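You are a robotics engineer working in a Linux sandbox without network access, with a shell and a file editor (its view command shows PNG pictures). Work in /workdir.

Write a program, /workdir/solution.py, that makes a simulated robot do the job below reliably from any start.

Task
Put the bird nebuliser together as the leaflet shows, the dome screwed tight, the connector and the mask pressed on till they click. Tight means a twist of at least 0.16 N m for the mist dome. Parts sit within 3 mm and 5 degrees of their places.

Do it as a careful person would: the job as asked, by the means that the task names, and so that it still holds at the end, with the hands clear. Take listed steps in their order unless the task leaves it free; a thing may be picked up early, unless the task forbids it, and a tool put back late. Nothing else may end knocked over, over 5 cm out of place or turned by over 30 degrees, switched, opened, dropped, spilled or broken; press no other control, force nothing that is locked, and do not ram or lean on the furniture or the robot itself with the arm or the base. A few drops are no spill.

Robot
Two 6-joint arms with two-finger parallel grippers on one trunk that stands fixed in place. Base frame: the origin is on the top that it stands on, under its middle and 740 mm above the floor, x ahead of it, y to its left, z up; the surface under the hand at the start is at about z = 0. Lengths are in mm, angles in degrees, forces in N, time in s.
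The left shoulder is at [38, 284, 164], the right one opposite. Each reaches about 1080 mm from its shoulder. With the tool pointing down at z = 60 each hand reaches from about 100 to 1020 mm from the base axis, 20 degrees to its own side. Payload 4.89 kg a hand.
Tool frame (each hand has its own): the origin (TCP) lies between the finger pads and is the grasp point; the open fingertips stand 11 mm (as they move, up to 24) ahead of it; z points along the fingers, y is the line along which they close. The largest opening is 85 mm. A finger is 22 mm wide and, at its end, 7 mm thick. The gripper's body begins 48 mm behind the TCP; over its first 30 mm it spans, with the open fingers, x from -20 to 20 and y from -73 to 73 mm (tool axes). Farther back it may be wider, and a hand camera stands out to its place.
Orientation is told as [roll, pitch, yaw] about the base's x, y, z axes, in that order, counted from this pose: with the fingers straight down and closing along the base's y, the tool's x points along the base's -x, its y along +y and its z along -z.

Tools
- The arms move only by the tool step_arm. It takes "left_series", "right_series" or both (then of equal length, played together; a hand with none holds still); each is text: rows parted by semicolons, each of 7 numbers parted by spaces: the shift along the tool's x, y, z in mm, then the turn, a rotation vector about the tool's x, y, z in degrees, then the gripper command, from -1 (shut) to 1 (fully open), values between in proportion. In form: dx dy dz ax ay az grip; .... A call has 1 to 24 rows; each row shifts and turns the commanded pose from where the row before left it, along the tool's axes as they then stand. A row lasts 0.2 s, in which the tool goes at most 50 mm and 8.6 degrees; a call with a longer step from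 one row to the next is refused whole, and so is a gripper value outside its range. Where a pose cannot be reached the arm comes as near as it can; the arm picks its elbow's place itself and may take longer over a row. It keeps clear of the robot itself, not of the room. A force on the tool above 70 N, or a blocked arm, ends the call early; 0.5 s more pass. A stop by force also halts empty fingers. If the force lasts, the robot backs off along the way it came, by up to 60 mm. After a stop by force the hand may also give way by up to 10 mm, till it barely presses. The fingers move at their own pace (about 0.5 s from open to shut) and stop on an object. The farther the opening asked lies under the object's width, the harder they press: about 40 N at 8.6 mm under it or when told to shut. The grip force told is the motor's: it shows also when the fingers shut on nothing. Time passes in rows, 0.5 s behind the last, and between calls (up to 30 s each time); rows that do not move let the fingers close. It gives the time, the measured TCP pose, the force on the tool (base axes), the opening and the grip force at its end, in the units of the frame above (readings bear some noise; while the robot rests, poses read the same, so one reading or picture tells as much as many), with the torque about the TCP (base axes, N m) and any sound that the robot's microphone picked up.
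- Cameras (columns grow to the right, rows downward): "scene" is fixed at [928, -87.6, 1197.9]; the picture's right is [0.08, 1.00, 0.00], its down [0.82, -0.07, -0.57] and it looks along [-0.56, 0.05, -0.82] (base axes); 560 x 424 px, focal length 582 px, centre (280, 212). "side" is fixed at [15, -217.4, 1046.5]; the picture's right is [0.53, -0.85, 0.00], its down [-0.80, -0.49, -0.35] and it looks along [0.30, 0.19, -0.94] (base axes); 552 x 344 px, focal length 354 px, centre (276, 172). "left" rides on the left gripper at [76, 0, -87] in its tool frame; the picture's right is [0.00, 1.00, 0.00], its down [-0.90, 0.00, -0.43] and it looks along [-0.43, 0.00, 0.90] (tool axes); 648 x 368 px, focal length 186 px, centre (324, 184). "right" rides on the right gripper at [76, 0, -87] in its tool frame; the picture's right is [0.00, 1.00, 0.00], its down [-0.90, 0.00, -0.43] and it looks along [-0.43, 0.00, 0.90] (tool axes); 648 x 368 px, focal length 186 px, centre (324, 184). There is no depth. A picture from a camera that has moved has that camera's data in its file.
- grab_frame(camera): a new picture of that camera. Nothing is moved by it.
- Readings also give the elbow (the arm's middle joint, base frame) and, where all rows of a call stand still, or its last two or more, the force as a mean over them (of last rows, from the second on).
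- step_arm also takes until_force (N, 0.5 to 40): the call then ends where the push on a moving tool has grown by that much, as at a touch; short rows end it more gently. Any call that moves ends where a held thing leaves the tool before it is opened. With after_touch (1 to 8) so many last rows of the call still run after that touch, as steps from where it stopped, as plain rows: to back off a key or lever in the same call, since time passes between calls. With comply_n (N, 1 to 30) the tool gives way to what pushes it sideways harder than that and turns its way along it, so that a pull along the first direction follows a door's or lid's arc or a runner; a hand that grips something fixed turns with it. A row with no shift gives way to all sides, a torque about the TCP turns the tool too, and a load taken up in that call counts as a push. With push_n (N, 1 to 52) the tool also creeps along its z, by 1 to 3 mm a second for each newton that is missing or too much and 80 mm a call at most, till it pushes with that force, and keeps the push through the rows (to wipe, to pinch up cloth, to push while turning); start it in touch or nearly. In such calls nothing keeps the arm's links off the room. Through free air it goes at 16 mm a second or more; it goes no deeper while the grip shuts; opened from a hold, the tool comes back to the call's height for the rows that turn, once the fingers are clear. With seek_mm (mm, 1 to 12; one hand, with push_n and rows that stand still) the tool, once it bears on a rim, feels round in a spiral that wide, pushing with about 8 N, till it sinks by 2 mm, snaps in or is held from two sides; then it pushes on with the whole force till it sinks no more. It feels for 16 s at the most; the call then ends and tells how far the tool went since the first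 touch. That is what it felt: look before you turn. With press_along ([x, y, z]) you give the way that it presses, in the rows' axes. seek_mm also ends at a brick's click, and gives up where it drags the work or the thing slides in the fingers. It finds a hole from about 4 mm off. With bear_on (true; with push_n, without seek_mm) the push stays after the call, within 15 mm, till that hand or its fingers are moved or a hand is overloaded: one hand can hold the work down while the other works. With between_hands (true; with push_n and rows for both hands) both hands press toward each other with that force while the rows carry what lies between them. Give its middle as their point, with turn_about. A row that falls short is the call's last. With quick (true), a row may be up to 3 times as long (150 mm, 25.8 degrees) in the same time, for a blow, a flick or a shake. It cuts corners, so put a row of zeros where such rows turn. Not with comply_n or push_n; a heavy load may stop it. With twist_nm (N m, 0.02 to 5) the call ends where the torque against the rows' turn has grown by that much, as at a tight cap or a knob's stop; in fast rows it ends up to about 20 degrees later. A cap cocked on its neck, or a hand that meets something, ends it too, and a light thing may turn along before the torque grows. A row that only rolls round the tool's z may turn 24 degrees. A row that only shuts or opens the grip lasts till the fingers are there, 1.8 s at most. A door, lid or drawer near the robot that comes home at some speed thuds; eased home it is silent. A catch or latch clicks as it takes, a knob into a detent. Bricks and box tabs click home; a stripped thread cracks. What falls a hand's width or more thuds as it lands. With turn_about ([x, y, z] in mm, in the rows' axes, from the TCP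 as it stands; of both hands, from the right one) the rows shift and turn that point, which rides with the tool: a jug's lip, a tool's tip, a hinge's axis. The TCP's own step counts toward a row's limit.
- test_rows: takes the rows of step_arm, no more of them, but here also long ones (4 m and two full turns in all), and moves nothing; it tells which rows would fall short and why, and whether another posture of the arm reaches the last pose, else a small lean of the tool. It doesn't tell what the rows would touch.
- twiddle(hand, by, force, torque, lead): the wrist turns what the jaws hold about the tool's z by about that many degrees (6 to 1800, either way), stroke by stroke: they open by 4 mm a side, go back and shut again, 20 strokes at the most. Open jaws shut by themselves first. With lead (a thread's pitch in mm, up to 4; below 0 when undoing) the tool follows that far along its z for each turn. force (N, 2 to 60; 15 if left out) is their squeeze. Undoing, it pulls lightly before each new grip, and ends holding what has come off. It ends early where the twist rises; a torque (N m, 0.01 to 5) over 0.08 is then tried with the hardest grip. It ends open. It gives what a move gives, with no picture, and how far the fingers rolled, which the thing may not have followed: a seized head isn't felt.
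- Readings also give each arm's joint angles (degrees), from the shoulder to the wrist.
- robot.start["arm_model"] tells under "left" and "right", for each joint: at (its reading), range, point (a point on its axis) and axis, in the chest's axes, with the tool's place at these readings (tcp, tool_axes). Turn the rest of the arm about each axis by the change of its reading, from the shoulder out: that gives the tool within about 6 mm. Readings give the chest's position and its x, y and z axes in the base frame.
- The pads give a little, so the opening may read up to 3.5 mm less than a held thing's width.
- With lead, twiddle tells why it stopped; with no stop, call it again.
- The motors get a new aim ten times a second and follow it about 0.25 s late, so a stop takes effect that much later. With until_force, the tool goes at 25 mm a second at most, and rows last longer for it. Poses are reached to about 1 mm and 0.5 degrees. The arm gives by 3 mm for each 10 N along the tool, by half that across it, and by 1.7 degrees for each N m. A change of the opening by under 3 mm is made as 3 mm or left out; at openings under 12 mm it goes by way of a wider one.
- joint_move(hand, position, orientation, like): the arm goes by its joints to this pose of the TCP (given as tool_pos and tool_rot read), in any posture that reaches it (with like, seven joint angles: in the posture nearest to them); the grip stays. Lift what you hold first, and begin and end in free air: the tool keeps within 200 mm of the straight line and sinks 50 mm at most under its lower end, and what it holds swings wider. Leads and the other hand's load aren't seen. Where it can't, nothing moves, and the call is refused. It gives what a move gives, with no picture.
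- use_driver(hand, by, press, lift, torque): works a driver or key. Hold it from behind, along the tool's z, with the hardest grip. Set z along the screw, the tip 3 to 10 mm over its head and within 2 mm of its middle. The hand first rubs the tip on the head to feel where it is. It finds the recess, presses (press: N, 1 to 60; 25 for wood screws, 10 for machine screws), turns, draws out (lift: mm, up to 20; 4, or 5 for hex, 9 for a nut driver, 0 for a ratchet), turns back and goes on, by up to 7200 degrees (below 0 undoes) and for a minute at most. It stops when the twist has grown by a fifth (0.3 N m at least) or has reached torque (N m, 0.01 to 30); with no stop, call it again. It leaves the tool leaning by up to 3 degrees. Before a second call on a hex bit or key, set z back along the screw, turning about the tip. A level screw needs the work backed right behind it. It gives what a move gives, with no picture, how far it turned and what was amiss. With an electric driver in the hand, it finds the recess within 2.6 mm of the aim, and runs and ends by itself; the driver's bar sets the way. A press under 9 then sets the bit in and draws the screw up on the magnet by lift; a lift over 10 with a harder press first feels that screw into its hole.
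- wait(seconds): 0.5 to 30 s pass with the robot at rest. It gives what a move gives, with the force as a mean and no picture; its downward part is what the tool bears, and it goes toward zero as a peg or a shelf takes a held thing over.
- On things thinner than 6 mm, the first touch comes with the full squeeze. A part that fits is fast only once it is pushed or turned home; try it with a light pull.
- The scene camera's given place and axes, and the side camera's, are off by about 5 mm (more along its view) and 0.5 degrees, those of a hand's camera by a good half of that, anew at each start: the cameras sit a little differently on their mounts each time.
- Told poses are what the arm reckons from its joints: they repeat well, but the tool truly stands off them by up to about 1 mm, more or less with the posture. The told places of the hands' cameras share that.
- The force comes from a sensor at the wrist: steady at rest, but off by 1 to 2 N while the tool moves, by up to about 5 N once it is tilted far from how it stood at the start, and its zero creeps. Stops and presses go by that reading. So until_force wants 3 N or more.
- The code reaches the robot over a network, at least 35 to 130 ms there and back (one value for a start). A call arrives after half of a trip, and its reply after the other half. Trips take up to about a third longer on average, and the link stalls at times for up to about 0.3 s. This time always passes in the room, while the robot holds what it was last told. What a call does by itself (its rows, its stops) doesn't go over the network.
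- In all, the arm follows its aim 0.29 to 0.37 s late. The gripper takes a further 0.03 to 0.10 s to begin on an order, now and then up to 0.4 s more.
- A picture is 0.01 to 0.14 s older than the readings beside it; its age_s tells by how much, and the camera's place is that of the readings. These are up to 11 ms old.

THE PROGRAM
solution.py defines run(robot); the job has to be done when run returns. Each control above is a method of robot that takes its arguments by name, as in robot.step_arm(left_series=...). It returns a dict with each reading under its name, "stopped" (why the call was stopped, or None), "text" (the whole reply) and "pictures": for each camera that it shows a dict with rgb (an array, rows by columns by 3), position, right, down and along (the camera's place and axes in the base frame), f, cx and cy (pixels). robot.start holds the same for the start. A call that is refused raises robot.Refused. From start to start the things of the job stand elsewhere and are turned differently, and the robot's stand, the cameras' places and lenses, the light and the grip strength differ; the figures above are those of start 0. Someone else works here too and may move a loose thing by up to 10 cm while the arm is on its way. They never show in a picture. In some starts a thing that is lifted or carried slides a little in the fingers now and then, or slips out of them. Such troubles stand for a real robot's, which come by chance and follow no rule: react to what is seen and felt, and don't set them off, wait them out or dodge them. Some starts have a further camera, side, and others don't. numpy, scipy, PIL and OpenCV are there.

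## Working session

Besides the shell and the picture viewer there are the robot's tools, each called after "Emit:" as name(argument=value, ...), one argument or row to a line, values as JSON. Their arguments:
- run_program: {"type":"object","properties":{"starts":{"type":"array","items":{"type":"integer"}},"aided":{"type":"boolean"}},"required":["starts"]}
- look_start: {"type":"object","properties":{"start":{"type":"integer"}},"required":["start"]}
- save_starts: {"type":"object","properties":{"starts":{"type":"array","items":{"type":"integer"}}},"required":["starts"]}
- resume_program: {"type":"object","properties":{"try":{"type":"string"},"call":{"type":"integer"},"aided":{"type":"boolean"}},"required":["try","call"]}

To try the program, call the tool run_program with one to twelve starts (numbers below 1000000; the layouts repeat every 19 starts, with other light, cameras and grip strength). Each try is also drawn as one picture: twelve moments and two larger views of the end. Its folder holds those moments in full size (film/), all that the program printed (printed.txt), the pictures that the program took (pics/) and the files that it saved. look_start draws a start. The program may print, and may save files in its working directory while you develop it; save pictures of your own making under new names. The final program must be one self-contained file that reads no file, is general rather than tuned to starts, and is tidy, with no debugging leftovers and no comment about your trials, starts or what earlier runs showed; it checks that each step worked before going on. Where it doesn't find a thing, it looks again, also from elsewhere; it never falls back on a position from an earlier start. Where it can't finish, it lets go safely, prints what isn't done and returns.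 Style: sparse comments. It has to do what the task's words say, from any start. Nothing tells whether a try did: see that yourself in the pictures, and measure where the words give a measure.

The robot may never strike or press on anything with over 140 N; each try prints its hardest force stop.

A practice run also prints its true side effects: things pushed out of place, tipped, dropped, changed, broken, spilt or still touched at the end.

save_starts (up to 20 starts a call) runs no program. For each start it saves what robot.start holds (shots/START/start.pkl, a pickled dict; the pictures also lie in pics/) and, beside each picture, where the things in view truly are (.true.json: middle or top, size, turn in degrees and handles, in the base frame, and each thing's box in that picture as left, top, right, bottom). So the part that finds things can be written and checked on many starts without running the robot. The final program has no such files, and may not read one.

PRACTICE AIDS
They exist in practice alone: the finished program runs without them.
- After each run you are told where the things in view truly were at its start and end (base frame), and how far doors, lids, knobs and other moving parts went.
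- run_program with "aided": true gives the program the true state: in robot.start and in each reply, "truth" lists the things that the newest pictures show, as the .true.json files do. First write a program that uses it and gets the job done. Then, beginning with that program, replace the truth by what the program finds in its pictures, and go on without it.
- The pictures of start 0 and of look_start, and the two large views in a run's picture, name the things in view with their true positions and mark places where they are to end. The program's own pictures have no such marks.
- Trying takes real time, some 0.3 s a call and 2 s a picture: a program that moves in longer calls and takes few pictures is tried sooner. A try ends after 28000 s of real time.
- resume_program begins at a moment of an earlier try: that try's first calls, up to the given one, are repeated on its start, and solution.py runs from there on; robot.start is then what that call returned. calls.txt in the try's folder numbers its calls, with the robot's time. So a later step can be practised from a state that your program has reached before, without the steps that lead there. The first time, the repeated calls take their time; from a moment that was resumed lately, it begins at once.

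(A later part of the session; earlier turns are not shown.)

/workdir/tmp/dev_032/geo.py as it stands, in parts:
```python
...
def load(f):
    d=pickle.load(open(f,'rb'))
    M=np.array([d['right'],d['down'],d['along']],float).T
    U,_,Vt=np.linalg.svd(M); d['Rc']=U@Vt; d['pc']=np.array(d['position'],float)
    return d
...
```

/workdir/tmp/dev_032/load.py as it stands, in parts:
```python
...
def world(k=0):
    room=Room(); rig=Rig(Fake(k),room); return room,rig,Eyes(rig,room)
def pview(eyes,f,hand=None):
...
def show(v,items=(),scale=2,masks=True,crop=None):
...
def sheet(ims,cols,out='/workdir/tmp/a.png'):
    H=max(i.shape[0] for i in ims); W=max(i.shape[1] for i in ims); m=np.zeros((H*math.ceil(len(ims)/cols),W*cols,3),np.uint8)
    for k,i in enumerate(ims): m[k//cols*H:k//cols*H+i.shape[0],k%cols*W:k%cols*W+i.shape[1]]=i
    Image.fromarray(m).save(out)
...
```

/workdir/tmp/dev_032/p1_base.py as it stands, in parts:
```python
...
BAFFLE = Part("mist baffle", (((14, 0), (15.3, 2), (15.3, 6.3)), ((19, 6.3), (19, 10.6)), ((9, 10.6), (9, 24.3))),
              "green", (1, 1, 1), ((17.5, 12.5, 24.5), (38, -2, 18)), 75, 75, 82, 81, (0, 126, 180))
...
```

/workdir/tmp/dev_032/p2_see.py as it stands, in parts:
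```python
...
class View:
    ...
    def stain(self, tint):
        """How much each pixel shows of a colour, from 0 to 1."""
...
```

```bash
cd /workdir; grep -E "reach_for|identify baffle|>>>|follow|calibrate|!!!" runs/036_start112/log.txt | cut -c1-210 | head -70
```

```text
    calibrate mount [ 2.79 31.06 16.56] [10.2   0.22  0.08] unit [223.62  72.8    5.05] yaw -171.24 share 0.00 (0.3s)
    calibrate mount [ 6.76 14.46  0.87] [ 4.11 -1.52  0.02] unit [227.65  72.21  -0.33] yaw -173.75 share 0.00 (0.3s)
    calibrate mount [ 2.51  0.94 10.04] [-0.12 -0.04 -0.03] unit [225.06  72.61   1.02] yaw -174.06 share 0.00 (0.4s)
    calibrate mount [ 0.87 -1.53 -2.11] [-0.01 -0.    0.1 ] unit [224.48  71.33  -3.23] yaw -170.43 share 0.00 (0.3s)
    calibrate mount [23.4   0.23  3.53] [ 0.67 -7.56 -0.08] unit [226.36  70.59  -4.75] yaw -178.52 share 0.00 (1.6s)
>>> Trying again: the left camera does not make out the compressor. [60s]
    calibrate mount [-1.65 -2.72 -3.15] [-0.24 -0.66 -0.06] unit [227.46  10.36   0.31] yaw -0.32 share 0.99 (0.1s)
    calibrate mount [ 0.77 -1.21  5.4 ] [-0.2  -0.17  0.3 ] unit [228.37  10.23   1.17] yaw -0.23 share 1.00 (0.2s)
    identify baffle 0.98 [85.49 48.92 12.15] lean 0.0 dir 0 TRUE [85.0, 48.0, 13.0] tilt 0 yaw -57.0 z [0.0, 25.0] (0.6s)
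    reach_for left seats True w 38 score 14.0 grasp [ 91.08 186.71  41.55] [ 0.    0.21 -0.98] release [226.19  11.33  92.72] [ 0.19 -0.09 -0.98] (3.5s)
    follow ne cup 1.00 shift [0.02 0.56 0.  ] [ 91.09 189.71  16.  ] lean 0.0 dir 0 TRUE [91.0, 189.0, 16.0] tilt 0 yaw -76.0 z [0.0, 32.0]
    follow ne cup 1.00 shift [-0.25 -0.3   0.  ] [ 90.85 189.41  16.  ] lean 0.0 dir 0 TRUE [91.0, 189.0, 16.0] tilt 0 yaw -76.0 z [0.0, 32.0]
>>> The medicine cup is in place. [195s]
    identify baffle 0.98 [84.85 47.97 12.15] lean 0.0 dir 0 TRUE [85.0, 48.0, 13.0] tilt 0 yaw -57.0 z [0.0, 25.0] (1.1s)
    reach_for left seats True w 17.5 score 12.0 grasp [86.22 50.35 38.48] [-0.1  -0.18 -0.98] release [226.57  12.3  114.66] [ 0.14 -0.16 -0.98] (4.4s)
    follow baffle 1.00 shift [-0.22 -0.26  0.  ] [84.63 47.71 12.15] lean 0.0 dir 0 TRUE [85.0, 48.0, 13.0] tilt 0 yaw -57.0 z [0.0, 25.0]
    follow baffle 0.96 shift [ 0.05 -0.04  0.  ] [84.68 47.67 12.15] lean 0.0 dir 0 TRUE [85.0, 48.0, 13.0] tilt 0 yaw -57.0 z [0.0, 25.0]
!!! wedge mist baffle [309.37  24.53  62.76]
>>> Trying again: dropped on purpose. [232s]
    identify baffle 0.64 [341.05 -98.92  12.15] lean 0.0 dir 0 TRUE [341.0, -99.0, 13.0] tilt 0 yaw 32.0 z [0.0, 25.0] (4.0s)
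    identify baffle 0.65 [341.67 -97.78  12.15] lean 0.0 dir 0 TRUE [341.0, -99.0, 13.0] tilt 0 yaw 32.0 z [0.0, 25.0] (7.5s)
    identify baffle 0.66 [341.31 -98.23  12.15] lean 0.0 dir 0 TRUE [341.0, -99.0, 13.0] tilt 0 yaw 32.0 z [0.0, 25.0] (2.1s)
    identify baffle 0.63 [340.79 -98.37  12.15] lean 0.0 dir 0 TRUE [341.0, -99.0, 13.0] tilt 0 yaw 32.0 z [0.0, 25.0] (4.2s)
    identify baffle 0.68 [341.71 -98.21  12.15] lean 0.0 dir 0 TRUE [341.0, -99.0, 13.0] tilt 0 yaw 32.0 z [0.0, 25.0] (6.0s)
    identify baffle 0.94 [341.42 -98.46  12.15] lean 0.0 dir 0 TRUE [341.0, -99.0, 13.0] tilt 0 yaw 32.0 z [0.0, 25.0] (0.7s)
    reach_for right seats False w 38 score 5.3 grasp [341.42 -98.46  26.26] [ 0.  0. -1.] release [ 300.   -240.     26.26] [ 0.  0. -1.] (8.8s)
    identify baffle 0.00 None TRUE [341.0, -99.0, 13.0] tilt 0 yaw 32.0 z [0.0, 25.0] (0.0s)
    follow baffle 0.00 shift [0. 0. 0.] [341.42 -98.46  12.15] lean 0.0 dir 0 TRUE [341.0, -99.0, 13.0] tilt 0 yaw 32.0 z [0.0, 25.0]
>>> Trying again: the mist baffle is not where it was. [347s]
    identify baffle 0.65 [341.29 -99.54  12.15] lean 0.0 dir 0 TRUE [341.0, -99.0, 13.0] tilt 0 yaw 32.0 z [0.0, 25.0] (8.1s)
    identify baffle 0.67 [341.79 -98.18  12.15] lean 0.0 dir 0 TRUE [341.0, -99.0, 13.0] tilt 0 yaw 32.0 z [0.0, 25.0] (3.0s)
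    identify baffle 0.65 [341.1  -98.23  12.15] lean 0.0 dir 0 TRUE [341.0, -99.0, 13.0] tilt 0 yaw 32.0 z [0.0, 25.0] (3.2s)
    identify baffle 0.63 [340.56 -98.99  12.15] lean 0.0 dir 0 TRUE [341.0, -99.0, 13.0] tilt 0 yaw 32.0 z [0.0, 25.0] (4.5s)
    identify baffle 0.66 [341.8  -97.82  12.15] lean 0.0 dir 0 TRUE [341.0, -99.0, 13.0] tilt 0 yaw 32.0 z [0.0, 25.0] (2.6s)
    identify baffle 0.94 [341.34 -98.36  12.15] lean 0.0 dir 0 TRUE [341.0, -99.0, 13.0] tilt 0 yaw 32.0 z [0.0, 25.0] (2.0s)
    reach_for right seats False w 38 score 7.6 grasp [341.34 -98.36  26.26] [ 0.  0. -1.] release [ 300.   -240.     26.26] [ 0.  0. -1.] (6.9s)
    identify baffle 0.00 None TRUE [341.0, -99.0, 13.0] tilt 0 yaw 32.0 z [0.0, 25.0] (0.0s)
    follow baffle 0.00 shift [0. 0. 0.] [341.34 -98.36  12.15] lean 0.0 dir 0 TRUE [341.0, -99.0, 13.0] tilt 0 yaw 32.0 z [0.0, 25.0]
>>> Trying again: the mist baffle is not where it was. [460s]
    identify baffle 0.63 [341.13 -99.25  12.15] lean 0.0 dir 0 TRUE [341.0, -99.0, 13.0] tilt 0 yaw 32.0 z [0.0, 25.0] (4.2s)
    identify baffle 0.67 [341.3  -98.4   12.15] lean 0.0 dir 0 TRUE [341.0, -99.0, 13.0] tilt 0 yaw 32.0 z [0.0, 25.0] (4.5s)
    identify baffle 0.94 [341.28 -98.43  12.15] lean 0.0 dir 0 TRUE [341.0, -99.0, 13.0] tilt 0 yaw 32.0 z [0.0, 25.0] (0.8s)
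    reach_for right seats False w 38 score 10.1 grasp [341.28 -98.43  26.26] [ 0.  0. -1.] release [ 300.   -240.     26.26] [ 0.  0. -1.] (6.0s)
    identify baffle 0.00 None TRUE [341.0, -99.0, 13.0] tilt 0 yaw 32.0 z [0.0, 25.0] (0.0s)
    follow baffle 0.00 shift [0. 0. 0.] [341.28 -98.43  12.15] lean 0.0 dir 0 TRUE [341.0, -99.0, 13.0] tilt 0 yaw 32.0 z [0.0, 25.0]
>>> Trying again: the mist baffle is not where it was. [518s]
    identify baffle 0.65 [341.44 -98.86  12.15] lean 0.0 dir 0 TRUE [341.0, -99.0, 13.0] tilt 0 yaw 32.0 z [0.0, 25.0] (7.3s)
    identify baffle 0.67 [341.64 -97.99  12.15] lean 0.0 dir 0 TRUE [341.0, -99.0, 13.0] tilt 0 yaw 32.0 z [0.0, 25.0] (3.9s)
    identify baffle 0.94 [341.25 -98.1   12.15] lean 0.0 dir 0 TRUE [341.0, -99.0, 13.0] tilt 0 yaw 32.0 z [0.0, 25.0] (1.5s)
    reach_for left seats False w 38 score 8.9 grasp [341.25 -98.1   26.26] [ 0.  0. -1.] release [ 320.   -340.     26.26] [ 0.  0. -1.] (13.2s)
    identify baffle 0.00 None TRUE [341.0, -99.0, 13.0] tilt 0 yaw 32.0 z [0.0, 25.0] (0.0s)
    follow baffle 0.00 shift [0. 0. 0.] [341.25 -98.1   12.15] lean 0.0 dir 0 TRUE [341.0, -99.0, 13.0] tilt 0 yaw 32.0 z [0.0, 25.0]
>>> Trying again: the mist baffle is not where it was. [582s]
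    identify baffle 0.62 [341.07 -99.25  12.15] lean 0.0 dir 0 TRUE [341.0, -99.0, 13.0] tilt 0 yaw 32.0 z [0.0, 25.0] (6.6s)
    identify baffle 0.64 [341.89 -97.57  12.15] lean 0.0 dir 0 TRUE [341.0, -99.0, 13.0] tilt 0 yaw 32.0 z [0.0, 25.0] (3.4s)
    identify baffle 1.00 [341.54 -98.18  12.15] lean 0.0 dir 0 TRUE [341.0, -99.0, 13.0] tilt 0 yaw 32.0 z [0.0, 25.0] (0.5s)
    reach_for left seats False w 38 score 12.5 grasp [341.54 -98.18  26.26] [ 0.  0. -1.] release [ 320.   -340.     26.26] [ 0.  0. -1.] (4.5s)
    identify baffle 0.00 None TRUE [341.0, -99.0, 13.0] tilt 0 yaw 32.0 z [0.0, 25.0] (0.0s)
    follow baffle 0.00 shift [0. 0. 0.] [341.54 -98.18  12.15] lean 0.0 dir 0 TRUE [341.0, -99.0, 13.0] tilt 0 yaw 32.0 z [0.0, 25.0]
>>> Trying again: the mist baffle is not where it was. [643s]
    identify baffle 0.67 [341.04 -99.37  12.15] lean 0.0 dir 0 TRUE [341.0, -99.0, 13.0] tilt 0 yaw 32.0 z [0.0, 25.0] (3.7s)
    identify baffle 0.89 [341.34 -98.21  12.15] lean 0.0 dir 0 TRUE [341.0, -99.0, 13.0] tilt 0 yaw 32.0 z [0.0, 25.0] (0.6s)
    reach_for right seats False w 38 score 10.0 grasp [341.34 -98.21  26.26] [ 0.  0. -1.] release [ 300.   -240.     26.26] [ 0.  0. -1.] (9.5s)
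    identify baffle 0.00 None TRUE [341.0, -99.0, 13.0] tilt 0 yaw 32.0 z [0.0, 25.0] (0.0s)
    follow baffle 0.00 shift [0. 0. 0.] [341.34 -98.21  12.15] lean 0.0 dir 0 TRUE [341.0, -99.0, 13.0] tilt 0 yaw 32.0 z [0.0, 25.0]
>>> Stopped: the mist baffle is not where it was. [697s]
>>> Not fitted: mist baffle, mist dome, ribbed connector, beak mask [697s]
```

```bash
cd /workdir; awk '/wedge mist dome/{f=1} f' runs/036_start117/log.txt | grep -E "identify t dome|>>>|!!!|pic v" | cut -c1-200 | head -60; echo; grep -B12 -A3 "fell short" runs/036_start118/log.txt | sed 's/{.head pan.*//' | cut -c1-220
```

```text
!!! wedge mist dome [370.09  53.97  91.54]
>>> Trying again: dropped on purpose. [342s]
#221 pic v043 right
#225 pic v044 left
#229 pic v045 right
#233 pic v046 left
    identify t dome 0.47 [256.43 290.8  -13.58] lean 105.3 dir -102 TRUE [363.0, 59.0, 64.0] tilt 31 yaw -127.0 z [13.0, 115.0] (14.9s)
#237 pic v047 right
#241 pic v048 left
    identify t dome 0.48 [255.79 287.05  -3.89] lean 109.0 dir -102 TRUE [363.0, 59.0, 64.0] tilt 31 yaw -127.0 z [13.0, 115.0] (7.4s)
#245 pic v049 left
#249 pic v050 right
    identify t dome 0.57 [266.75 343.76  29.4 ] lean 90.0 dir 85 TRUE [363.0, 59.0, 64.0] tilt 31 yaw -127.0 z [13.0, 115.0] (7.3s)
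#253 pic v051 right
#257 pic v052 left
    identify t dome 0.45 [357.07  37.63  29.4 ] lean 90.0 dir -132 TRUE [363.0, 59.0, 64.0] tilt 31 yaw -127.0 z [13.0, 115.0] (4.7s)
#264 pic v053 left
#268 pic v054 left
    identify t dome 0.52 [369.92  75.1   36.8 ] lean 0.0 dir 0 TRUE [363.0, 59.0, 64.0] tilt 31 yaw -127.0 z [13.0, 115.0] (2.9s)
#272 pic v055 left
#276 pic v056 right
#280 pic v057 right
#284 pic v058 left
    identify t dome 0.50 [256.09 291.14 -13.04] lean 105.0 dir -102 TRUE [363.0, 59.0, 64.0] tilt 31 yaw -127.0 z [13.0, 115.0] (12.2s)
#288 pic v059 left
#292 pic v060 right
    identify t dome 0.48 [255.81 286.41   3.62] lean 106.3 dir -100 TRUE [363.0, 59.0, 64.0] tilt 31 yaw -127.0 z [13.0, 115.0] (6.4s)
#296 pic v061 right
#300 pic v062 left
    identify t dome 0.58 [362.96  57.97  62.98] lean 31.3 dir -156 TRUE [363.0, 59.0, 64.0] tilt 31 yaw -127.0 z [13.0, 115.0] (9.7s)
#304 pic v063 right
#308 pic v064 left
    identify t dome 0.47 [262.39 323.75  11.58] lean 89.2 dir 85 TRUE [363.0, 59.0, 64.0] tilt 31 yaw -127.0 z [13.0, 115.0] (8.1s)
#314 pic v065 left
#318 pic v066 left
    identify t dome 0.48 [260.82 292.43  29.4 ] lean 90.0 dir 83 TRUE [363.0, 59.0, 64.0] tilt 31 yaw -127.0 z [13.0, 115.0] (5.3s)
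#322 pic v067 left
#326 pic v068 right
#330 pic v069 right
#334 pic v070 left
    identify t dome 0.49 [255.4  291.04 -13.25] lean 105.4 dir -102 TRUE [363.0, 59.0, 64.0] tilt 31 yaw -127.0 z [13.0, 115.0] (13.1s)
#338 pic v071 right
#342 pic v072 left
    identify t dome 0.48 [255.89 287.1   -1.54] lean 108.1 dir -101 TRUE [363.0, 59.0, 64.0] tilt 31 yaw -127.0 z [13.0, 115.0] (9.4s)
#346 pic v073 right
#350 pic v074 left
    identify t dome 0.58 [266.44 343.49  29.4 ] lean 90.0 dir 86 TRUE [363.0, 59.0, 64.0] tilt 31 yaw -127.0 z [13.0, 115.0] (8.7s)
#354 pic v075 right
#358 pic v076 left
    identify t dome 0.48 [262.15 323.99  11.84] lean 89.3 dir 86 TRUE [363.0, 59.0, 64.0] tilt 31 yaw -127.0 z [13.0, 115.0] (5.1s)
#364 pic v077 left
#368 pic v078 left
    identify t dome 0.47 [261.37 294.48  29.4 ] lean 90.0 dir 84 TRUE [363.0, 59.0, 64.0] tilt 31 yaw -127.0 z [13.0, 115.0] (3.8s)
#372 pic v079 left
#376 pic v080 right
#380 pic v081 left
#384 pic v082 right
    identify t dome 0.47 [255.66 290.98 -14.69] lean 105.9 dir -102 TRUE [363.0, 59.0, 64.0] tilt 31 yaw -127.0 z [13.0, 115.0] (9.8s)
#388 pic v083 right
#392 pic v084 left

#217 t278 step r  [374.8, -195.8, 69.7] [0.2, 50.2, 54.1] F [0.9, 0.3, -0.9] w 73.3 0.0  
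    reach_for right seats True w 57 score 8.6 grasp [ 350.82 -229.52   34.46] [-0.45 -0.62 -0.64] release [324.47   5.6   89.14] [ 0.46  0.46 -0.76] (8.5s)
#220 pic v044 right
    follow t dome 0.79 shift [-0.11  0.17  0.  ] [ 352.25 -227.23   28.82] lean 90.2 dir 54 TRUE [352.0, -227.0, 29.0] tilt 90 yaw 54.0 z [0.0, 57.0]
#221 t280 step r  [370.9, -202.1, 64.4] [0.3, 50.2, 54.2] F [2.0, 0.2, -1.0] w 73.3 0.0  
#222 t282 step r {'until_force': 6} [350.9, -229.7, 35.0] [0.3, 50.1, 54.2] F [1.5, 0.1, -0.8] w 73.3 0.1  
#224 pic v045 right
    follow t dome 0.81 shift [-0.03 -0.18  0.  ] [ 352.22 -227.41   28.82] lean 90.2 dir 54 TRUE [352.0, -227.0, 29.0] tilt 90 yaw 54.0 z [0.0, 57.0]
#225 t285 step r  [351.0, -229.7, 35.0] [0.2, 50.2, 54.1] F [1.41, 0.35, -0.45] w 56.9 51.7  
#226 t287 step r {'until_force': 20} [350.4, -230.0, 47.5] [0.2, 50.1, 54.1] F [1.2, 0.6, -1.5] w 56.9 51.4  
#227 t288 step r  [350.4, -229.0, 90.4] [0.2, 50.2, 54.1] F [1.2, 0.3, -0.7] w 56.9 51.1  
#229 t292 step r  [234.7, -1.7, 69.9] [-42.7, 12.8, 56.2] F [4.5, -8.4, 28.9] w 56.9 52.2  
>>> Trying again: the right hand fell short. [333s]
#231 t297 step r  [142.6, 115.1, 65.0] [0.0, -41.6, 119.3] F [3.1, -0.7, 0.1] w 56.9 51.3  
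#233 t300 step r {'until_force': 5} [141.9, 115.1, 35.2] [-0.3, -40.4, 120.4] F [2.9, -0.3, 1.3] w 56.9 51.8 UF 
#234 t301 step r  [141.9, 115.1, 35.2] [-0.3, -40.4, 120.4] F [2.74, -0.56, 0.44] w 73.6 0.0  
```

```bash
cd /workdir; grep -B4 "follow baffle 0.00" runs/036_start112/log.txt | grep -E "pic|step" | cut -c1-120; cat > tmp/v.py <<'E'
exec(open('/workdir/dev/load.py').read())
room,rig,eyes=world(17); ims=[]
L=open('runs/036_start112/log.txt').read().splitlines()
names=[[l for l in L[:i] if ' pic ' in l][-1].split()[2] for i,l in enumerate(L) if 'follow baffle 0.00' in l]
for n in (names[0],names[3]):
    v=pview(eyes,'runs/036_start112/%s.pkl'%n); ims.append(show(v,[(BAFFLE,room.loose[BAFFLE])],1))
room,rig,eyes=world(3)
for n in ('v053','v054','v061','v062'):
    v=pview(eyes,'runs/036_start117/%s.pkl'%n); ims.append(show(v,[],1))
sheet(ims,2)
E
python3 tmp/v.py; cat dev/p2_see.py
```

```text
#267 pic v056 right
#346 pic v074 right
#391 pic v084 right
#439 pic v094 left
#486 pic v104 left
#527 pic v112 right

# ---------------------------------------------------------------- seeing

def ramp(values, zero, one):
    return np.clip((values - zero) / (one - zero), 0, 1)


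def corners(low, high):
    return np.array(list(itertools.product(*zip(low, high))), float)


def over_table(points, margin=0):
    return ((points[..., :2] - margin > TABLE[0]) & (points[..., :2] + margin < TABLE[1])).all(-1)


def camera_pose(picture):
    u, _, vt = np.linalg.svd(np.array([picture["right"], picture["down"], picture["along"]], float).T)
    return Pose(np.array(picture["position"], float), u @ vt)


def nudge(x):
    """A small motion from a shift and a rotation vector in degrees."""
    return Pose(np.array(x[:3], float), Rotation.from_rotvec(x[3:6], degrees=True).as_matrix())


class View:
    """A hand camera's picture, balanced so that the table's grey is 1, and what hides the table in it."""
    CONTRAST = {"orange": (1, 0, -1), "green": (-0.5, 1, -0.5), "blue": (-1, 0, 1), "sky": (-2, 0, 2),
                "black": (-0.4, -0.4, -0.2)}

    def __init__(self, picture, mount, hand, body, scenery, grey):
        self.told = camera_pose(picture)
        self.camera = self.told @ mount
        self.f, self.centre = picture["f"], np.array([picture["cx"], picture["cy"]]) - 0.5
        self.shape = picture["rgb"].shape[:2]
        self.fingers = self.cover(hand)
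        spots = self.ground(np.moveaxis(np.indices(self.shape)[::-1], 0, -1), 25)
        self.hidden = self.fingers | self.cover(body) | ~over_table(spots, -40)
        self.case = self.cover(scenery)
        self.collar = np.zeros(self.shape, bool)
        rgb = picture["rgb"].astype(np.float32) + 3
        bare = ~self.hidden & ~self.case & (abs(spots[..., :2] - [320, 0]) < [370, 560]).all(-1)
        self.grey = np.median(rgb[bare], axis=0) if grey is None or bare.sum() > 8000 else grey
        self.rgb = rgb / self.grey
        self.stains, self.evidences = {}, {}

    def project(self, points):
        q = (points - self.camera.p) @ self.camera.R
        return q[..., :2] / np.maximum(q[..., 2:], 1e-3) * self.f + self.centre

    def faces(self, point):
        near = (point - self.camera.p) @ self.camera.axis < 65
        return not near and (abs(self.project(point) - self.centre) < self.centre + 10).all()

    def rays(self, uv):
        return np.concatenate([(uv - self.centre) / self.f, np.ones_like(uv[..., :1])], -1) @ self.camera.R.T

    def ground(self, uv, level):
        """Where the rays of these pixels come down to the level."""
        rays = self.rays(uv)
        return self.camera.p + rays * (self.camera.p[2] - level) / np.maximum(-rays[..., 2:], 1e-3)

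    def cover(self, bodies):
        """The pixels that convex bodies, each given by its points, take up."""
        image = np.zeros(self.shape, np.uint8)
        for points in bodies:
            depth = (points - self.camera.p) @ self.camera.axis - 8
            ahead, a, b = points[depth > 0], depth[depth > 0, None, None], depth[depth <= 0, None]
            cuts = ahead[:, None] + (points[depth <= 0] - ahead[:, None]) * a / (a - b)
            if len(ahead):
                uv = self.project(np.concatenate([ahead, cuts.reshape(-1, 3)]))
                cv2.fillConvexPoly(image, cv2.convexHull(np.round(uv).astype(np.int32)), 1)
        return cv2.dilate(image, np.ones((3, 3))) > 0

    @staticmethod
    def sample(image, uv, order=1, beyond=0.0):
        return ndimage.map_coordinates(image, [uv[..., 1], uv[..., 0]], order=order, cval=beyond)

    def stain(self, tint):
        """How much each pixel shows of a colour, from 0 to 1."""
        if not self.stains:
            rgb = cv2.GaussianBlur(self.rgb, (0, 0), 0.6)
            (r, g, b), light = np.moveaxis(np.log(rgb), -1, 0), rgb.mean(-1)
            plain = ramp(np.ptp([r, g, b], axis=0), 0.45, 0.25)
            blue = ramp(b - g, 0.16, 0.3) * ramp(b - r, 0.3, 0.5)
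            pale = ramp(b - r, 0.07, 0.15) * ramp(g - r, 0.5, 0.35) * ramp(light, 0.55, 0.7)
            self.stains = {"orange": ramp(r - b, 0.5, 0.95), "green": ramp(g - np.maximum(r, b), 0.12, 0.32),
                           "blue": blue, "sky": (np.maximum(pale, blue) + blue) / 2,
                           "black": ramp(light, 0.66, 0.5) * plain, "white": ramp(light, 1.12, 1.3) * plain,
                           "teal": ramp(np.minimum(g, b) - r, 0.03, 0.2) * (1 - blue),
                           "haze": self.haze(cv2.GaussianBlur(g - (r + b) / 2, (0, 0), 0.8), plain)}
        return self.stains[tint]

    def haze(self, greenness, plain):
        """Clear plastic is a shade greener than the bare table around it."""
        plain = cv2.erode(plain, np.ones((3, 3)))
        bare = ~self.hidden & ~self.case & (plain > 0.5)
        for _ in range(3):
            around = cv2.blur(greenness * bare, (181, 181)) / (cv2.blur(np.float32(bare), (181, 181)) + 1e-3)
            bare &= abs(greenness - around) < 0.012
        return ramp(greenness - around, 0.006, 0.018) * plain * ~self.case

    def evidence(self, tint):
        """The stain where it can be a loose part's, and where its absence tells something."""
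        if tint not in self.evidences:
            free = ~(self.hidden | self.collar & (tint == "blue"))
            stain = self.stain(tint) * free
            self.evidences[tint] = np.float32(stain), np.float32(free & (~self.case | (stain > 0.3)))
        return self.evidences[tint]

    def edges(self, tint, uv, normals, reach):
        """The nearest clear fall of a colour along each normal, and whether there is one."""
        steps = np.arange(-reach - 2.5, reach + 2.6, 0.25)
        image = self.rgb @ np.float32(self.CONTRAST[tint]) if tint in self.CONTRAST else 0.3 * self.stain(tint)
        spots, along = uv[:, None] + steps[:, None] * normals[:, None], normals[:, None, ::-1] * [1, -1]
        profiles = np.mean([self.sample(image, spots + aside * along) for aside in (-1.2, 0, 1.2)], axis=0)
        falls = -4 * ndimage.gaussian_filter1d(profiles, 2.6, axis=1, order=1, mode="nearest")
        before, here, after = falls[:, 9:-11], falls[:, 10:-10], falls[:, 11:-9]
        peaks = here * (here >= before) * (here > after) * (1 - 0.5 * (steps[10:-10] / reach) ** 2)
        best = np.arange(len(uv)), peaks.argmax(1)
        bend = np.minimum(before[best] - 2 * here[best] + after[best], -1e-9)
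        offsets = steps[10:-10][best[1]] + 0.25 * np.clip((before[best] - after[best]) / (2 * bend), -1, 1)
        return uv + offsets[:, None] * normals, peaks[best] > 0.035

    def open_at(self, uv, hidden):
        inside = (abs(uv - self.centre) < self.centre - 5).all(-1)
        return inside & (self.sample(hidden.view(np.uint8), uv, 0) == 0)


def best_place(views, marks, low, high, step):
    """The pose on the table, out of a box of (x, y, yaw), at which the marks show their colours best."""
    step, shares = np.array(step, float), sum(weight for _, _, weight in marks if weight > 0)
    for blur in (2.5, 1.3, 0.8):
        grid = np.stack(np.meshgrid(*map(np.arange, low, high + step / 2, step)), -1).reshape(-1, 3)
        cos, sin = np.cos(np.radians(grid[:, 2])), np.sin(np.radians(grid[:, 2]))
        score = np.zeros(len(grid))
        for view in views:
            images = {tint: cv2.GaussianBlur(view.stain(tint) * ~view.fingers, (0, 0), blur) for _, tint, _ in marks}
            for (x, y, z), tint, weight in marks:
                points = np.stack([grid[:, 0] + cos * x - sin * y, grid[:, 1] + sin * x + cos * y, z + 0 * cos], 1)
                score += weight * view.sample(images[tint], view.project(points))
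        best = grid[score.argmax()]
        low, high, step = best - 1.4 * step, best + 1.4 * step, 0.35 * step
    return Pose(best * [1, 1, 0], spin(Z, best[2])), score.max() / shares


def find_leaflet(views):
    drawings = {"orange": ((15, 261), (50, 205)), "green": ((-86, 260), (-51, 205)),
                "blue": ((116, 128), (-60, 90), (143, 97)), "black": ((-162, 75), (-162, 59), (-59, 119))}
    marks = [(side * Y + up * SHEET_UP, tint, 0.4 if tint == "black" else 1)
             for tint, spots in drawings.items() for side, up in spots]
    pose, score = best_place(views, marks, (250, -400, -45), (650, 400, 45), (10, 10, 5))
    return pose if score > 0.5 else None


def find_compressor(views):
    (x0, y0, _), (x1, y1, _) = CASE
    rim = [(x, y) for x in np.linspace(-1, 1, 4) for y in np.linspace(-1, 1, 5) if max(abs(x), abs(y)) == 1]
    marks = [((x * ((x1 - x0) / 2 + out), (y0 + y1) / 2 + y * ((y1 - y0) / 2 + out), DECK), "white", weight)
             for out, weight in ((-8, 1), (10, -0.7)) for x, y in rim]
    marks += [(27 * way + DECK * Z, "teal", 1) for way in RING[::5]]
    pose, score = best_place(views, marks, (100, -400, -180), (600, 400, 165), (12, 12, 15))
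    return pose if score > 0.4 else None


def deck_edges(sides):
    """Points on the outlines of the deck's ring and vents, each with the way out of the dark."""
    edges = [(28.9 * way, way) for way in RING]
    for x in 0.15 + 6.4 * (np.arange(12) - 5.5):
        edges += [(x * X + (73 + 15.8 * s) * Y, s * Y) for s in (-1, 1)]
        edges += [((x + 1.4 * s) * X + y * Y, s * X) for s in (-1, 1) for y in (63, 83) if sides]
    points, ways = map(np.array, zip(*edges))
    return points + DECK * Z, ways


def calibrate(views, mount, compressor):
    """Fits the camera's true mounting and the compressor's pose to views of the deck; also tells the misfit."""
    def poses(x):
        return mount @ nudge(x), compressor @ nudge([*x[6:9], 0, 0, x[9]])

    def misses(x):
        camera, base = poses(x)
        rows = []
        for view, points, targets, normals in pairs:
            view.camera = view.told @ camera
            rows.append(((view.project(base @ points) - targets) * normals).sum(1) + x[10])
        return np.concatenate(rows + [0.3 * x / [3, 3, 4, 0.3, 0.3, 0.3, 20, 20, 0.4, 5, 0.5]])

    x = np.zeros(11)
    for reach in (10, 7, 4, 2, 2):
        (points, ways), (camera, base), pairs = deck_edges(reach < 3), poses(x), []
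        for view in views:
            view.camera = view.told @ camera
            eye, inner = base.inv() @ view.camera.p, points - 2.5 * ways
            past_neck = inner + (eye - inner) * (CUP.mouth - DECK) / (eye[2] - DECK)
            uv = view.project(base @ points)
            along = unit(view.project(base @ (points + np.cross(ways, Z))) - uv)
            normals = along[:, ::-1] * [1, -1]
            normals *= np.sign(((view.project(base @ (points + ways)) - uv) * normals).sum(1))[:, None]
            targets, found = view.edges("black", uv, normals, reach)
            found &= view.open_at(uv, view.fingers) & (np.hypot(*past_neck.T[:2]) > NECK_RADIUS)
            pairs.append((view, points[found], targets[found], normals[found]))
        fit = least_squares(misses, x, loss="cauchy", f_scale=0.12 * reach)
        x = fit.x
    return *poses(x), np.mean(abs(fit.fun[:-11]) < 0.5) if len(fit.fun) > 60 * len(views) else 0.0


def patches(part, pose, view):
    """The part's convex patches from far to near: outline in its own frame, the same in pixels, tone."""
    eye = pose.inv() @ view.camera.p
    bands = sorted(zip(part.bands, part.tones), key=lambda b: -max(b[0][0][1] - eye[2], eye[2] - b[0][-1][1]))
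    layers = [(np.concatenate([r * RING + h * Z for r, h in band]), tone) for band, tone in bands]
    if part.window:
        radius, outer, inner, tone = part.window
        rims = np.concatenate([radius * RING + h * Z for h in (outer, inner)])
        through = eye + (rims - eye) * (outer + inner - rims[:, 2:] - eye[2]) / (rims[:, 2:] - eye[2] + 1e-9)
        rims = rims[np.hypot(through[:, 0], through[:, 1]) < radius + 0.01]
        if (eye[2] - outer) * (outer - part.length / 2) > 0 and len(rims) > 2:
            layers.append((rims, tone))
    found = []
    for points, tone in layers:
        uv = view.project(pose @ points)
        hull = cv2.convexHull(uv.astype(np.float32), returnPoints=False)[:, 0]
        found.append((points[hull], uv[hull], tone))
    return found


FINE = 4


def paint(layers, margin):
    """The patches' tones, at FINE times the picture's resolution, and the pixel where the painting starts."""
    uv = np.clip(np.concatenate([uv for _, uv, _ in layers]), -200, 900)
    origin = np.floor(uv.min(0)).astype(int) - margin
    image = np.zeros((np.ceil(uv.max(0)).astype(int) + margin + 1 - origin)[::-1] * FINE, np.float32)
    for _, uv, tone in layers:
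        cv2.fillConvexPoly(image, np.round((uv - origin + 0.5) * FINE - 0.5).clip(-9999, 9999).astype(np.int32), tone)
    return image, origin


def outline(part, pose, view):
    """Points, in the part's frame, where its tone steps in the picture, and the way down each step."""
    layers = patches(part, pose, view)
    points, normals = [], []
    for corners3, uv, _ in layers:
        for i in range(len(uv)):
            run = uv[i] - uv[i - 1]
            count = math.ceil(min(np.linalg.norm(run), 200) / 4)
            points += [corners3[i - 1] + (k + 0.5) / count * (corners3[i] - corners3[i - 1]) for k in range(count)]
            normals += [unit(run[::-1] * [1, -1])] * count
    points, normals = np.array(points), np.array(normals)
    image, origin = paint(layers, 3)
    fine = (view.project(pose @ points) - origin + 0.5) * FINE - 0.5
    step = view.sample(image, fine - 2 * normals, 0) - view.sample(image, fine + 2 * normals, 0)
    return points[step != 0], (normals * np.sign(step)[:, None])[step != 0]


def refine(part, views, place, spreads, reaches=(5, 3, 2, 2), floor=-math.inf):
    """Fits the outline of the part at place(x) to the pictures; also tells the share of it that is found."""
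    def gaps(x):
        # The last unknown is how much the blur eats into the outline.
        pose = place(x[:-1])
        return np.concatenate([((view.project(pose @ points) - targets) * normals).sum(1)
                               for view, points, targets, normals in pairs]) - 0.2 - x[-1]

    def misses(x):
        # Neighbouring points err alike, so a picture counts as some twenty measurements.
        gap, scale = gaps(x), 0.25 * reach
        weight = 2.5 * math.sqrt(20 * len(pairs) / max(count, 20 * len(pairs)))
        return np.concatenate([weight * scale * np.sign(gap) * np.sqrt(np.log1p((gap / scale) ** 2)),
                               x / [*spreads, 0.2]])

    x, share = np.zeros(len(spreads) + 1), 0.0
    for reach in reaches:
        pose, pairs, count = place(x[:-1]), [], 0
        for view in views:
            if view.faces(part.middle(pose)):
                points, normals = outline(part, pose, view)
                uv = view.project(pose @ points)
                targets, found = view.edges(part.tint, uv, normals, reach)
                shown = view.open_at(uv, view.fingers) & ((pose @ points)[:, 2] > floor)
                found &= shown
                count += shown.sum()
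                pairs.append((view, points[found], targets[found], normals[found]))
        if count < 15:
            return pose, 0.0
        x = least_squares(misses, x, ftol=1e-4).x
        share = (abs(gaps(x)) < 1).sum() / count
    return place(x[:-1]), share


def likeness(part, pose, view, slack=0.0):
    """How well the picture shows the part, the share of it in sight, and the shift in pixels that helps most."""
    if not view.faces(part.middle(pose)):
        return 0.0, 0.0, np.zeros(2)
    layers = patches(part, pose, view)
    size = np.ptp(np.concatenate([uv for _, uv, _ in layers]), axis=0).max()
    rim, play = math.ceil(0.14 * size), math.ceil(slack * size)
    image, origin = paint(layers, rim)
    model = cv2.resize(image, None, fx=1 / FINE, fy=1 / FINE, interpolation=cv2.INTER_AREA)
    around = np.float32(cv2.distanceTransform(np.uint8(model == 0), cv2.DIST_L2, 3) <= rim)
    stain, known = (cv2.warpAffine(layer, np.float32(np.c_[np.eye(2), play - origin]),
                                   tuple(np.add(model.shape[::-1], 2 * play).tolist()), flags=cv2.INTER_NEAREST)
                    for layer in view.evidence(part.tint))
    both, drawn, seen = (cv2.matchTemplate(a, b, cv2.TM_CCORR)
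                         for a, b in ((stain, model), (known, model ** 2), (stain ** 2, around)))
    whole = (model ** 2).sum() + 1
    scores = 2 * both / (drawn + seen + 0.3 * (whole - drawn) + 3)
    best = np.unravel_index(scores.argmax(), scores.shape)
    return float(scores[best]), float(drawn[best] / whole), np.array(best)[::-1] - play


def agreement(part, pose, views, slack=0.0):
    scores, shares = np.array([likeness(part, pose, view, slack)[:2] for view in views]).T
    return scores @ shares / max(shares.sum(), 0.5)


def blobs(part, view):
    """The middles of the stains that are of about the part's size."""
    _, _, stats, centres = cv2.connectedComponentsWithStats(np.uint8(view.evidence(part.tint)[0] > 0.35))
    areas = stats[1:, cv2.CC_STAT_AREA]
    depths = (view.ground(centres[1:], 25) - view.camera.p) @ view.camera.axis
    shares = areas * (depths / view.f) ** 2 / (2 * part.radius * part.length)
    return centres[1:][(shares > 0.06) & (shares < 6) & (areas > 12)]


def sightings(part, view, compressor):
    """Resting poses of the part that the picture may show."""
    case = block(compressor, *CASE)
    for uv in blobs(part, view):
        on_deck = case(view.ground(uv, DECK + 15) * [1, 1, 0]) < 1
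        for level, lean in itertools.product((0, DECK)[:1 + on_deck], part.rests):
            for yaw in range(0, 360 if lean % 180 else 1, 20):
                pose = part.resting(Z, spin(heading(yaw), lean) @ Z, level)
                height = (pose @ part.focus)[2]
                pose = pose.shifted(view.ground(uv, height) - pose @ part.focus)
                score, _, shift = likeness(part, pose, view, 0.3)
                pose = pose.shifted(view.ground(uv + shift, height) - pose @ part.focus)
                if score > 0.45 and (case(part.middle(pose) * [1, 1, 0]) < 3) == (level > 0):
                    yield pose


def meeting(views, pixels):
    """The point nearest to the rays of one pixel in each picture, and by how much they miss it."""
    crosses = [np.cross(unit(view.rays(uv)), np.eye(3)) for view, uv in zip(views, pixels)]
    rows, aims = np.concatenate(crosses), np.concatenate([c @ view.camera.p for c, view in zip(crosses, views)])
    point = np.linalg.lstsq(rows, aims, rcond=None)[0]
    return point, np.linalg.norm(rows @ point - aims)


def perchings(part, views, compressor):
    """Poses that the part may have where it has lodged on something: on its seat, or where stains meet."""
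    yield from (upright(compressor.p + level * Z) for level in {part.seat, part.start})
    axes = [spin(heading(yaw), lean) @ Z
            for lean in range(0, 181, 30) for yaw in range(0, 360 if lean % 180 else 1, 30)]
    points = []
    for pair in itertools.combinations(views, 2):
        for pixels in itertools.product(*(blobs(part, view) for view in pair)):
            point, miss = meeting(pair, pixels)
            if miss < 12 and 0 < point[2] < 240 and all(np.linalg.norm(point - other) > 20 for other in points):
                points.append(point)
                for axis in axes:
                    pose = upright(point - part.focus[2] * axis, axis)
                    scores, _, shifts = zip(*(likeness(part, pose, view, 0.2) for view in pair))
                    if min(scores) > 0.45:
                        better = meeting(pair, [view.project(point) + shift for view, shift in zip(pair, shifts)])[0]
                        yield pose.shifted(better - point)


def guise(part, pose):
    """Upside down, the mask hides its black ring and shows only as a haze."""
    return UPTURNED_MASK if part is MASK and pose.axis[2] < -0.9 else part


def veil(part, pose, compressor):
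    on_axis = np.linalg.norm((part.middle(pose) - compressor.p)[:2]) < NECK_RADIUS
    return part.veil if on_axis else -math.inf


def slid_on_table(part, pose):
    middle = part.middle(pose)
    return lambda x: pose.turned(spin(Z, x[2]), middle).shifted([x[0], x[1], 0])


def moved_freely(part, pose):
    middle = part.middle(pose)
    return lambda x: pose.turned(pose.R @ nudge([0, 0, 0, x[3], x[4], 0]).R @ pose.R.T, middle).shifted(x[:3])


def best_fit(part, poses, views, compressor, motion, spreads):
    """Fits the likeliest of the poses to the pictures' edges, and tells the best as (score, pose)."""
    tried, best = [], (0.0, None)
    for score, pose in sorted([(agreement(part, pose, views, 0.08), pose) for pose in poses], key=lambda g: -g[0]):
        alike = [angle(pose.axis, other.axis) for other in tried if abs(pose.axis[2] - other.axis[2]) < 0.1
                 and np.linalg.norm(part.middle(pose) - part.middle(other)) < 20]
        if score > max(0.45, best[0] - 0.1) and len(tried) < 10 and len(alike) < 3 and min(alike, default=90) > 35:
            tried.append(pose)
            pose, share = refine(part, views, motion(part, pose), spreads, floor=veil(part, pose, compressor))
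            score = agreement(part, pose, views) * (0.6 + 0.4 * share) + 0.01 * pose.axis[2]
            if score > best[0] and over_table(part.middle(pose)):
                best = score, pose
    return best


def identify(part, views, compressor, thorough=False):
    """The pose of the part that explains the pictures best, as (score, pose)."""
    def resting(looks):
        poses = [pose for view in views for pose in sightings(looks, view, compressor)]
        return best_fit(looks, poses, views, compressor, slid_on_table, (20, 20, 30))

    found = [resting(part)]
    if thorough and part is MASK and found[0][0] < 0.8:
        found.append(resting(UPTURNED_MASK))
    if thorough and max(score for score, _ in found) < 0.88:
        poses = perchings(part, views, compressor)
        score, pose = best_fit(part, poses, views, compressor, moved_freely, (8, 8, 8, 20, 20))
        found.append((score - 0.05, pose))
    return max(found, key=lambda option: option[0])


def right_way_round(pose, view):
    """Positive where the cup's nearer end looks open or shut as the pose has it, negative where it does not."""
    toward = unit(view.camera.p - CUP.middle(pose)) @ pose.axis
    end = CUP.length * (toward > 0) * Z
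    uv = view.project(pose @ np.array([end + r * RING for r in (4, 9, 13, 17, 18, 19)]))
    shown = view.open_at(uv, view.fingers).all(0)
    if shown.sum() < 12 or not view.faces(pose @ end) or np.linalg.norm(view.camera.p - pose.p) > 350:
        return 0.0
    light = np.log(view.sample(view.rgb[..., 0], uv[:, shown]))
    hollow = np.median(light[3:].max(0) - light[:3].mean(0))
    return float(np.clip((hollow - 0.2) / 0.12, -1, 1) * ramp(abs(toward), 0.3, 0.6) * np.sign(toward))


def wrong_way_round(part, pose, view):
    return part is CUP and right_way_round(pose, view) < -0.5


def in_hand(part, held, view):
    """The pose in the tool's frame of a part last known at this one, and the share of its outline found."""
    def fit(spreads, reaches):
        pose, share = refine(part, [view], lambda x: view.tool @ held.turned(spin(Y, x[3]), 12 * Z).shifted(x[:3]),
                             spreads, reaches)
        return view.tool.inv() @ pose, share

    # A squat part's outline tells little about its lean.
    same = fit((0.7, 0.7, 0.7, 1), (3, 2, 2))
    slid = fit((6, 0.7, 6, 2.5 if part.squat else 10), (12, 8, 5, 3, 2, 2))
    return slid if slid[1] > same[1] + 0.09 else same
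```

View /workdir/tmp/a.png

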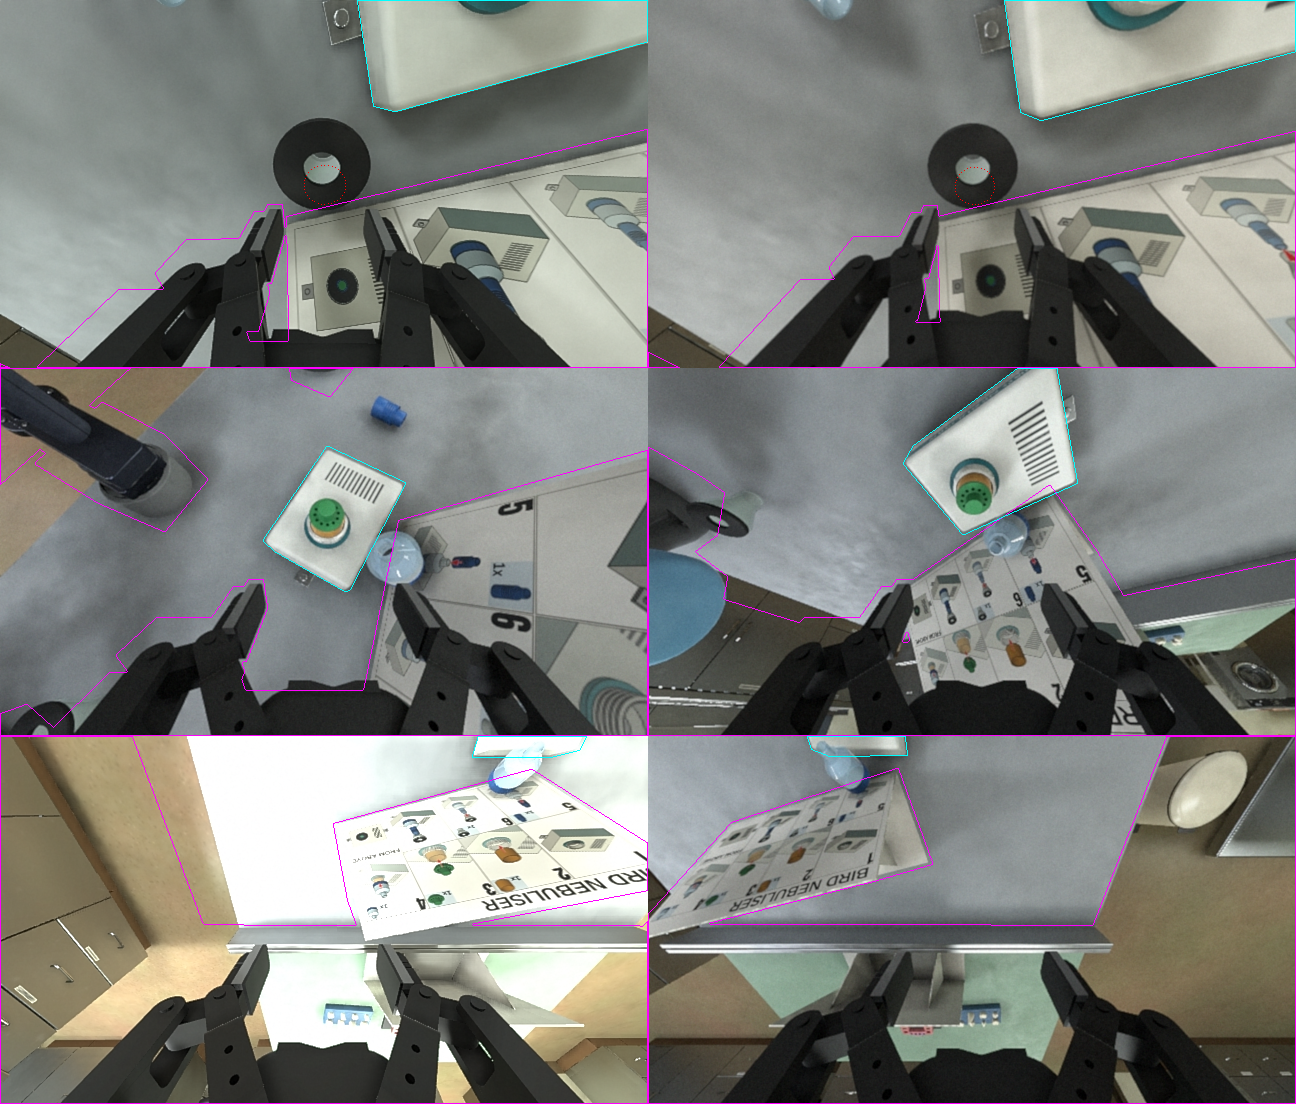

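```bash
cd /workdir; grep -E "best_place|pic v|>>>" runs/036_start112/log.txt | head -26 | cut -c1-150; echo; grep -h best_place runs/0[23]*/log.txt | awk 'NR%2==0' | grep -oE "yaw [-0-9.]+ score [0-9.]+" | sort -k4 -n | head -12
cat > tmp/v.py <<'E'
exec(open('/workdir/dev/load.py').read())
room,rig,eyes=world(17); ims=[]; vs=[]
for n in range(1,5):
    v=pview(eyes,'runs/036_start112/v%03d.pkl'%n); vs.append(v); ims.append(show(v,[],1))
for v in vs[:2]+vs[2:]: pass
ims+= [np.uint8(255*np.stack([v.stain('teal'),v.stain('white')*.6,v.stain('black')*.6],-1)) for v in vs[:2]]
sheet(ims,2)
E
python3 tmp/v.py
```

```text
#6 pic v001 right
#10 pic v002 left
#14 pic v003 right
#18 pic v004 left
    best_place [372.28  66.5    0.  ] yaw 0.6 score 2.07 (1.5s)
    best_place [225.67  65.27  -0.  ] yaw -180.0 score 1.68 (2.2s)
#24 pic v005 left
#28 pic v006 left
#32 pic v007 left
#36 pic v008 left
#40 pic v009 left
#44 pic v010 left
#48 pic v011 left
#53 pic v012 left
>>> Trying again: the left camera does not make out the compressor. [60s]
#59 pic v013 left
#63 pic v014 right
#67 pic v015 left
#71 pic v016 right
    best_place [372.28  66.5    0.  ] yaw 0.6 score 2.07 (2.4s)
    best_place [229.27  14.33   0.  ] yaw 0.0 score 1.83 (5.2s)
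#77 pic v017 left
#81 pic v018 left
#85 pic v019 left
#89 pic v020 left
#96 pic v021 right

yaw 1.8 score 1.47
yaw -180.0 score 1.68
yaw 0.0 score 1.73
yaw 1.8 score 1.73
yaw 0.0 score 1.78
yaw 0.0 score 1.80
yaw 0.0 score 1.82
yaw -1.8 score 1.83
yaw 0.0 score 1.83
yaw 0.0 score 1.83
yaw -1.8 score 1.84
yaw 1.8 score 1.85
```

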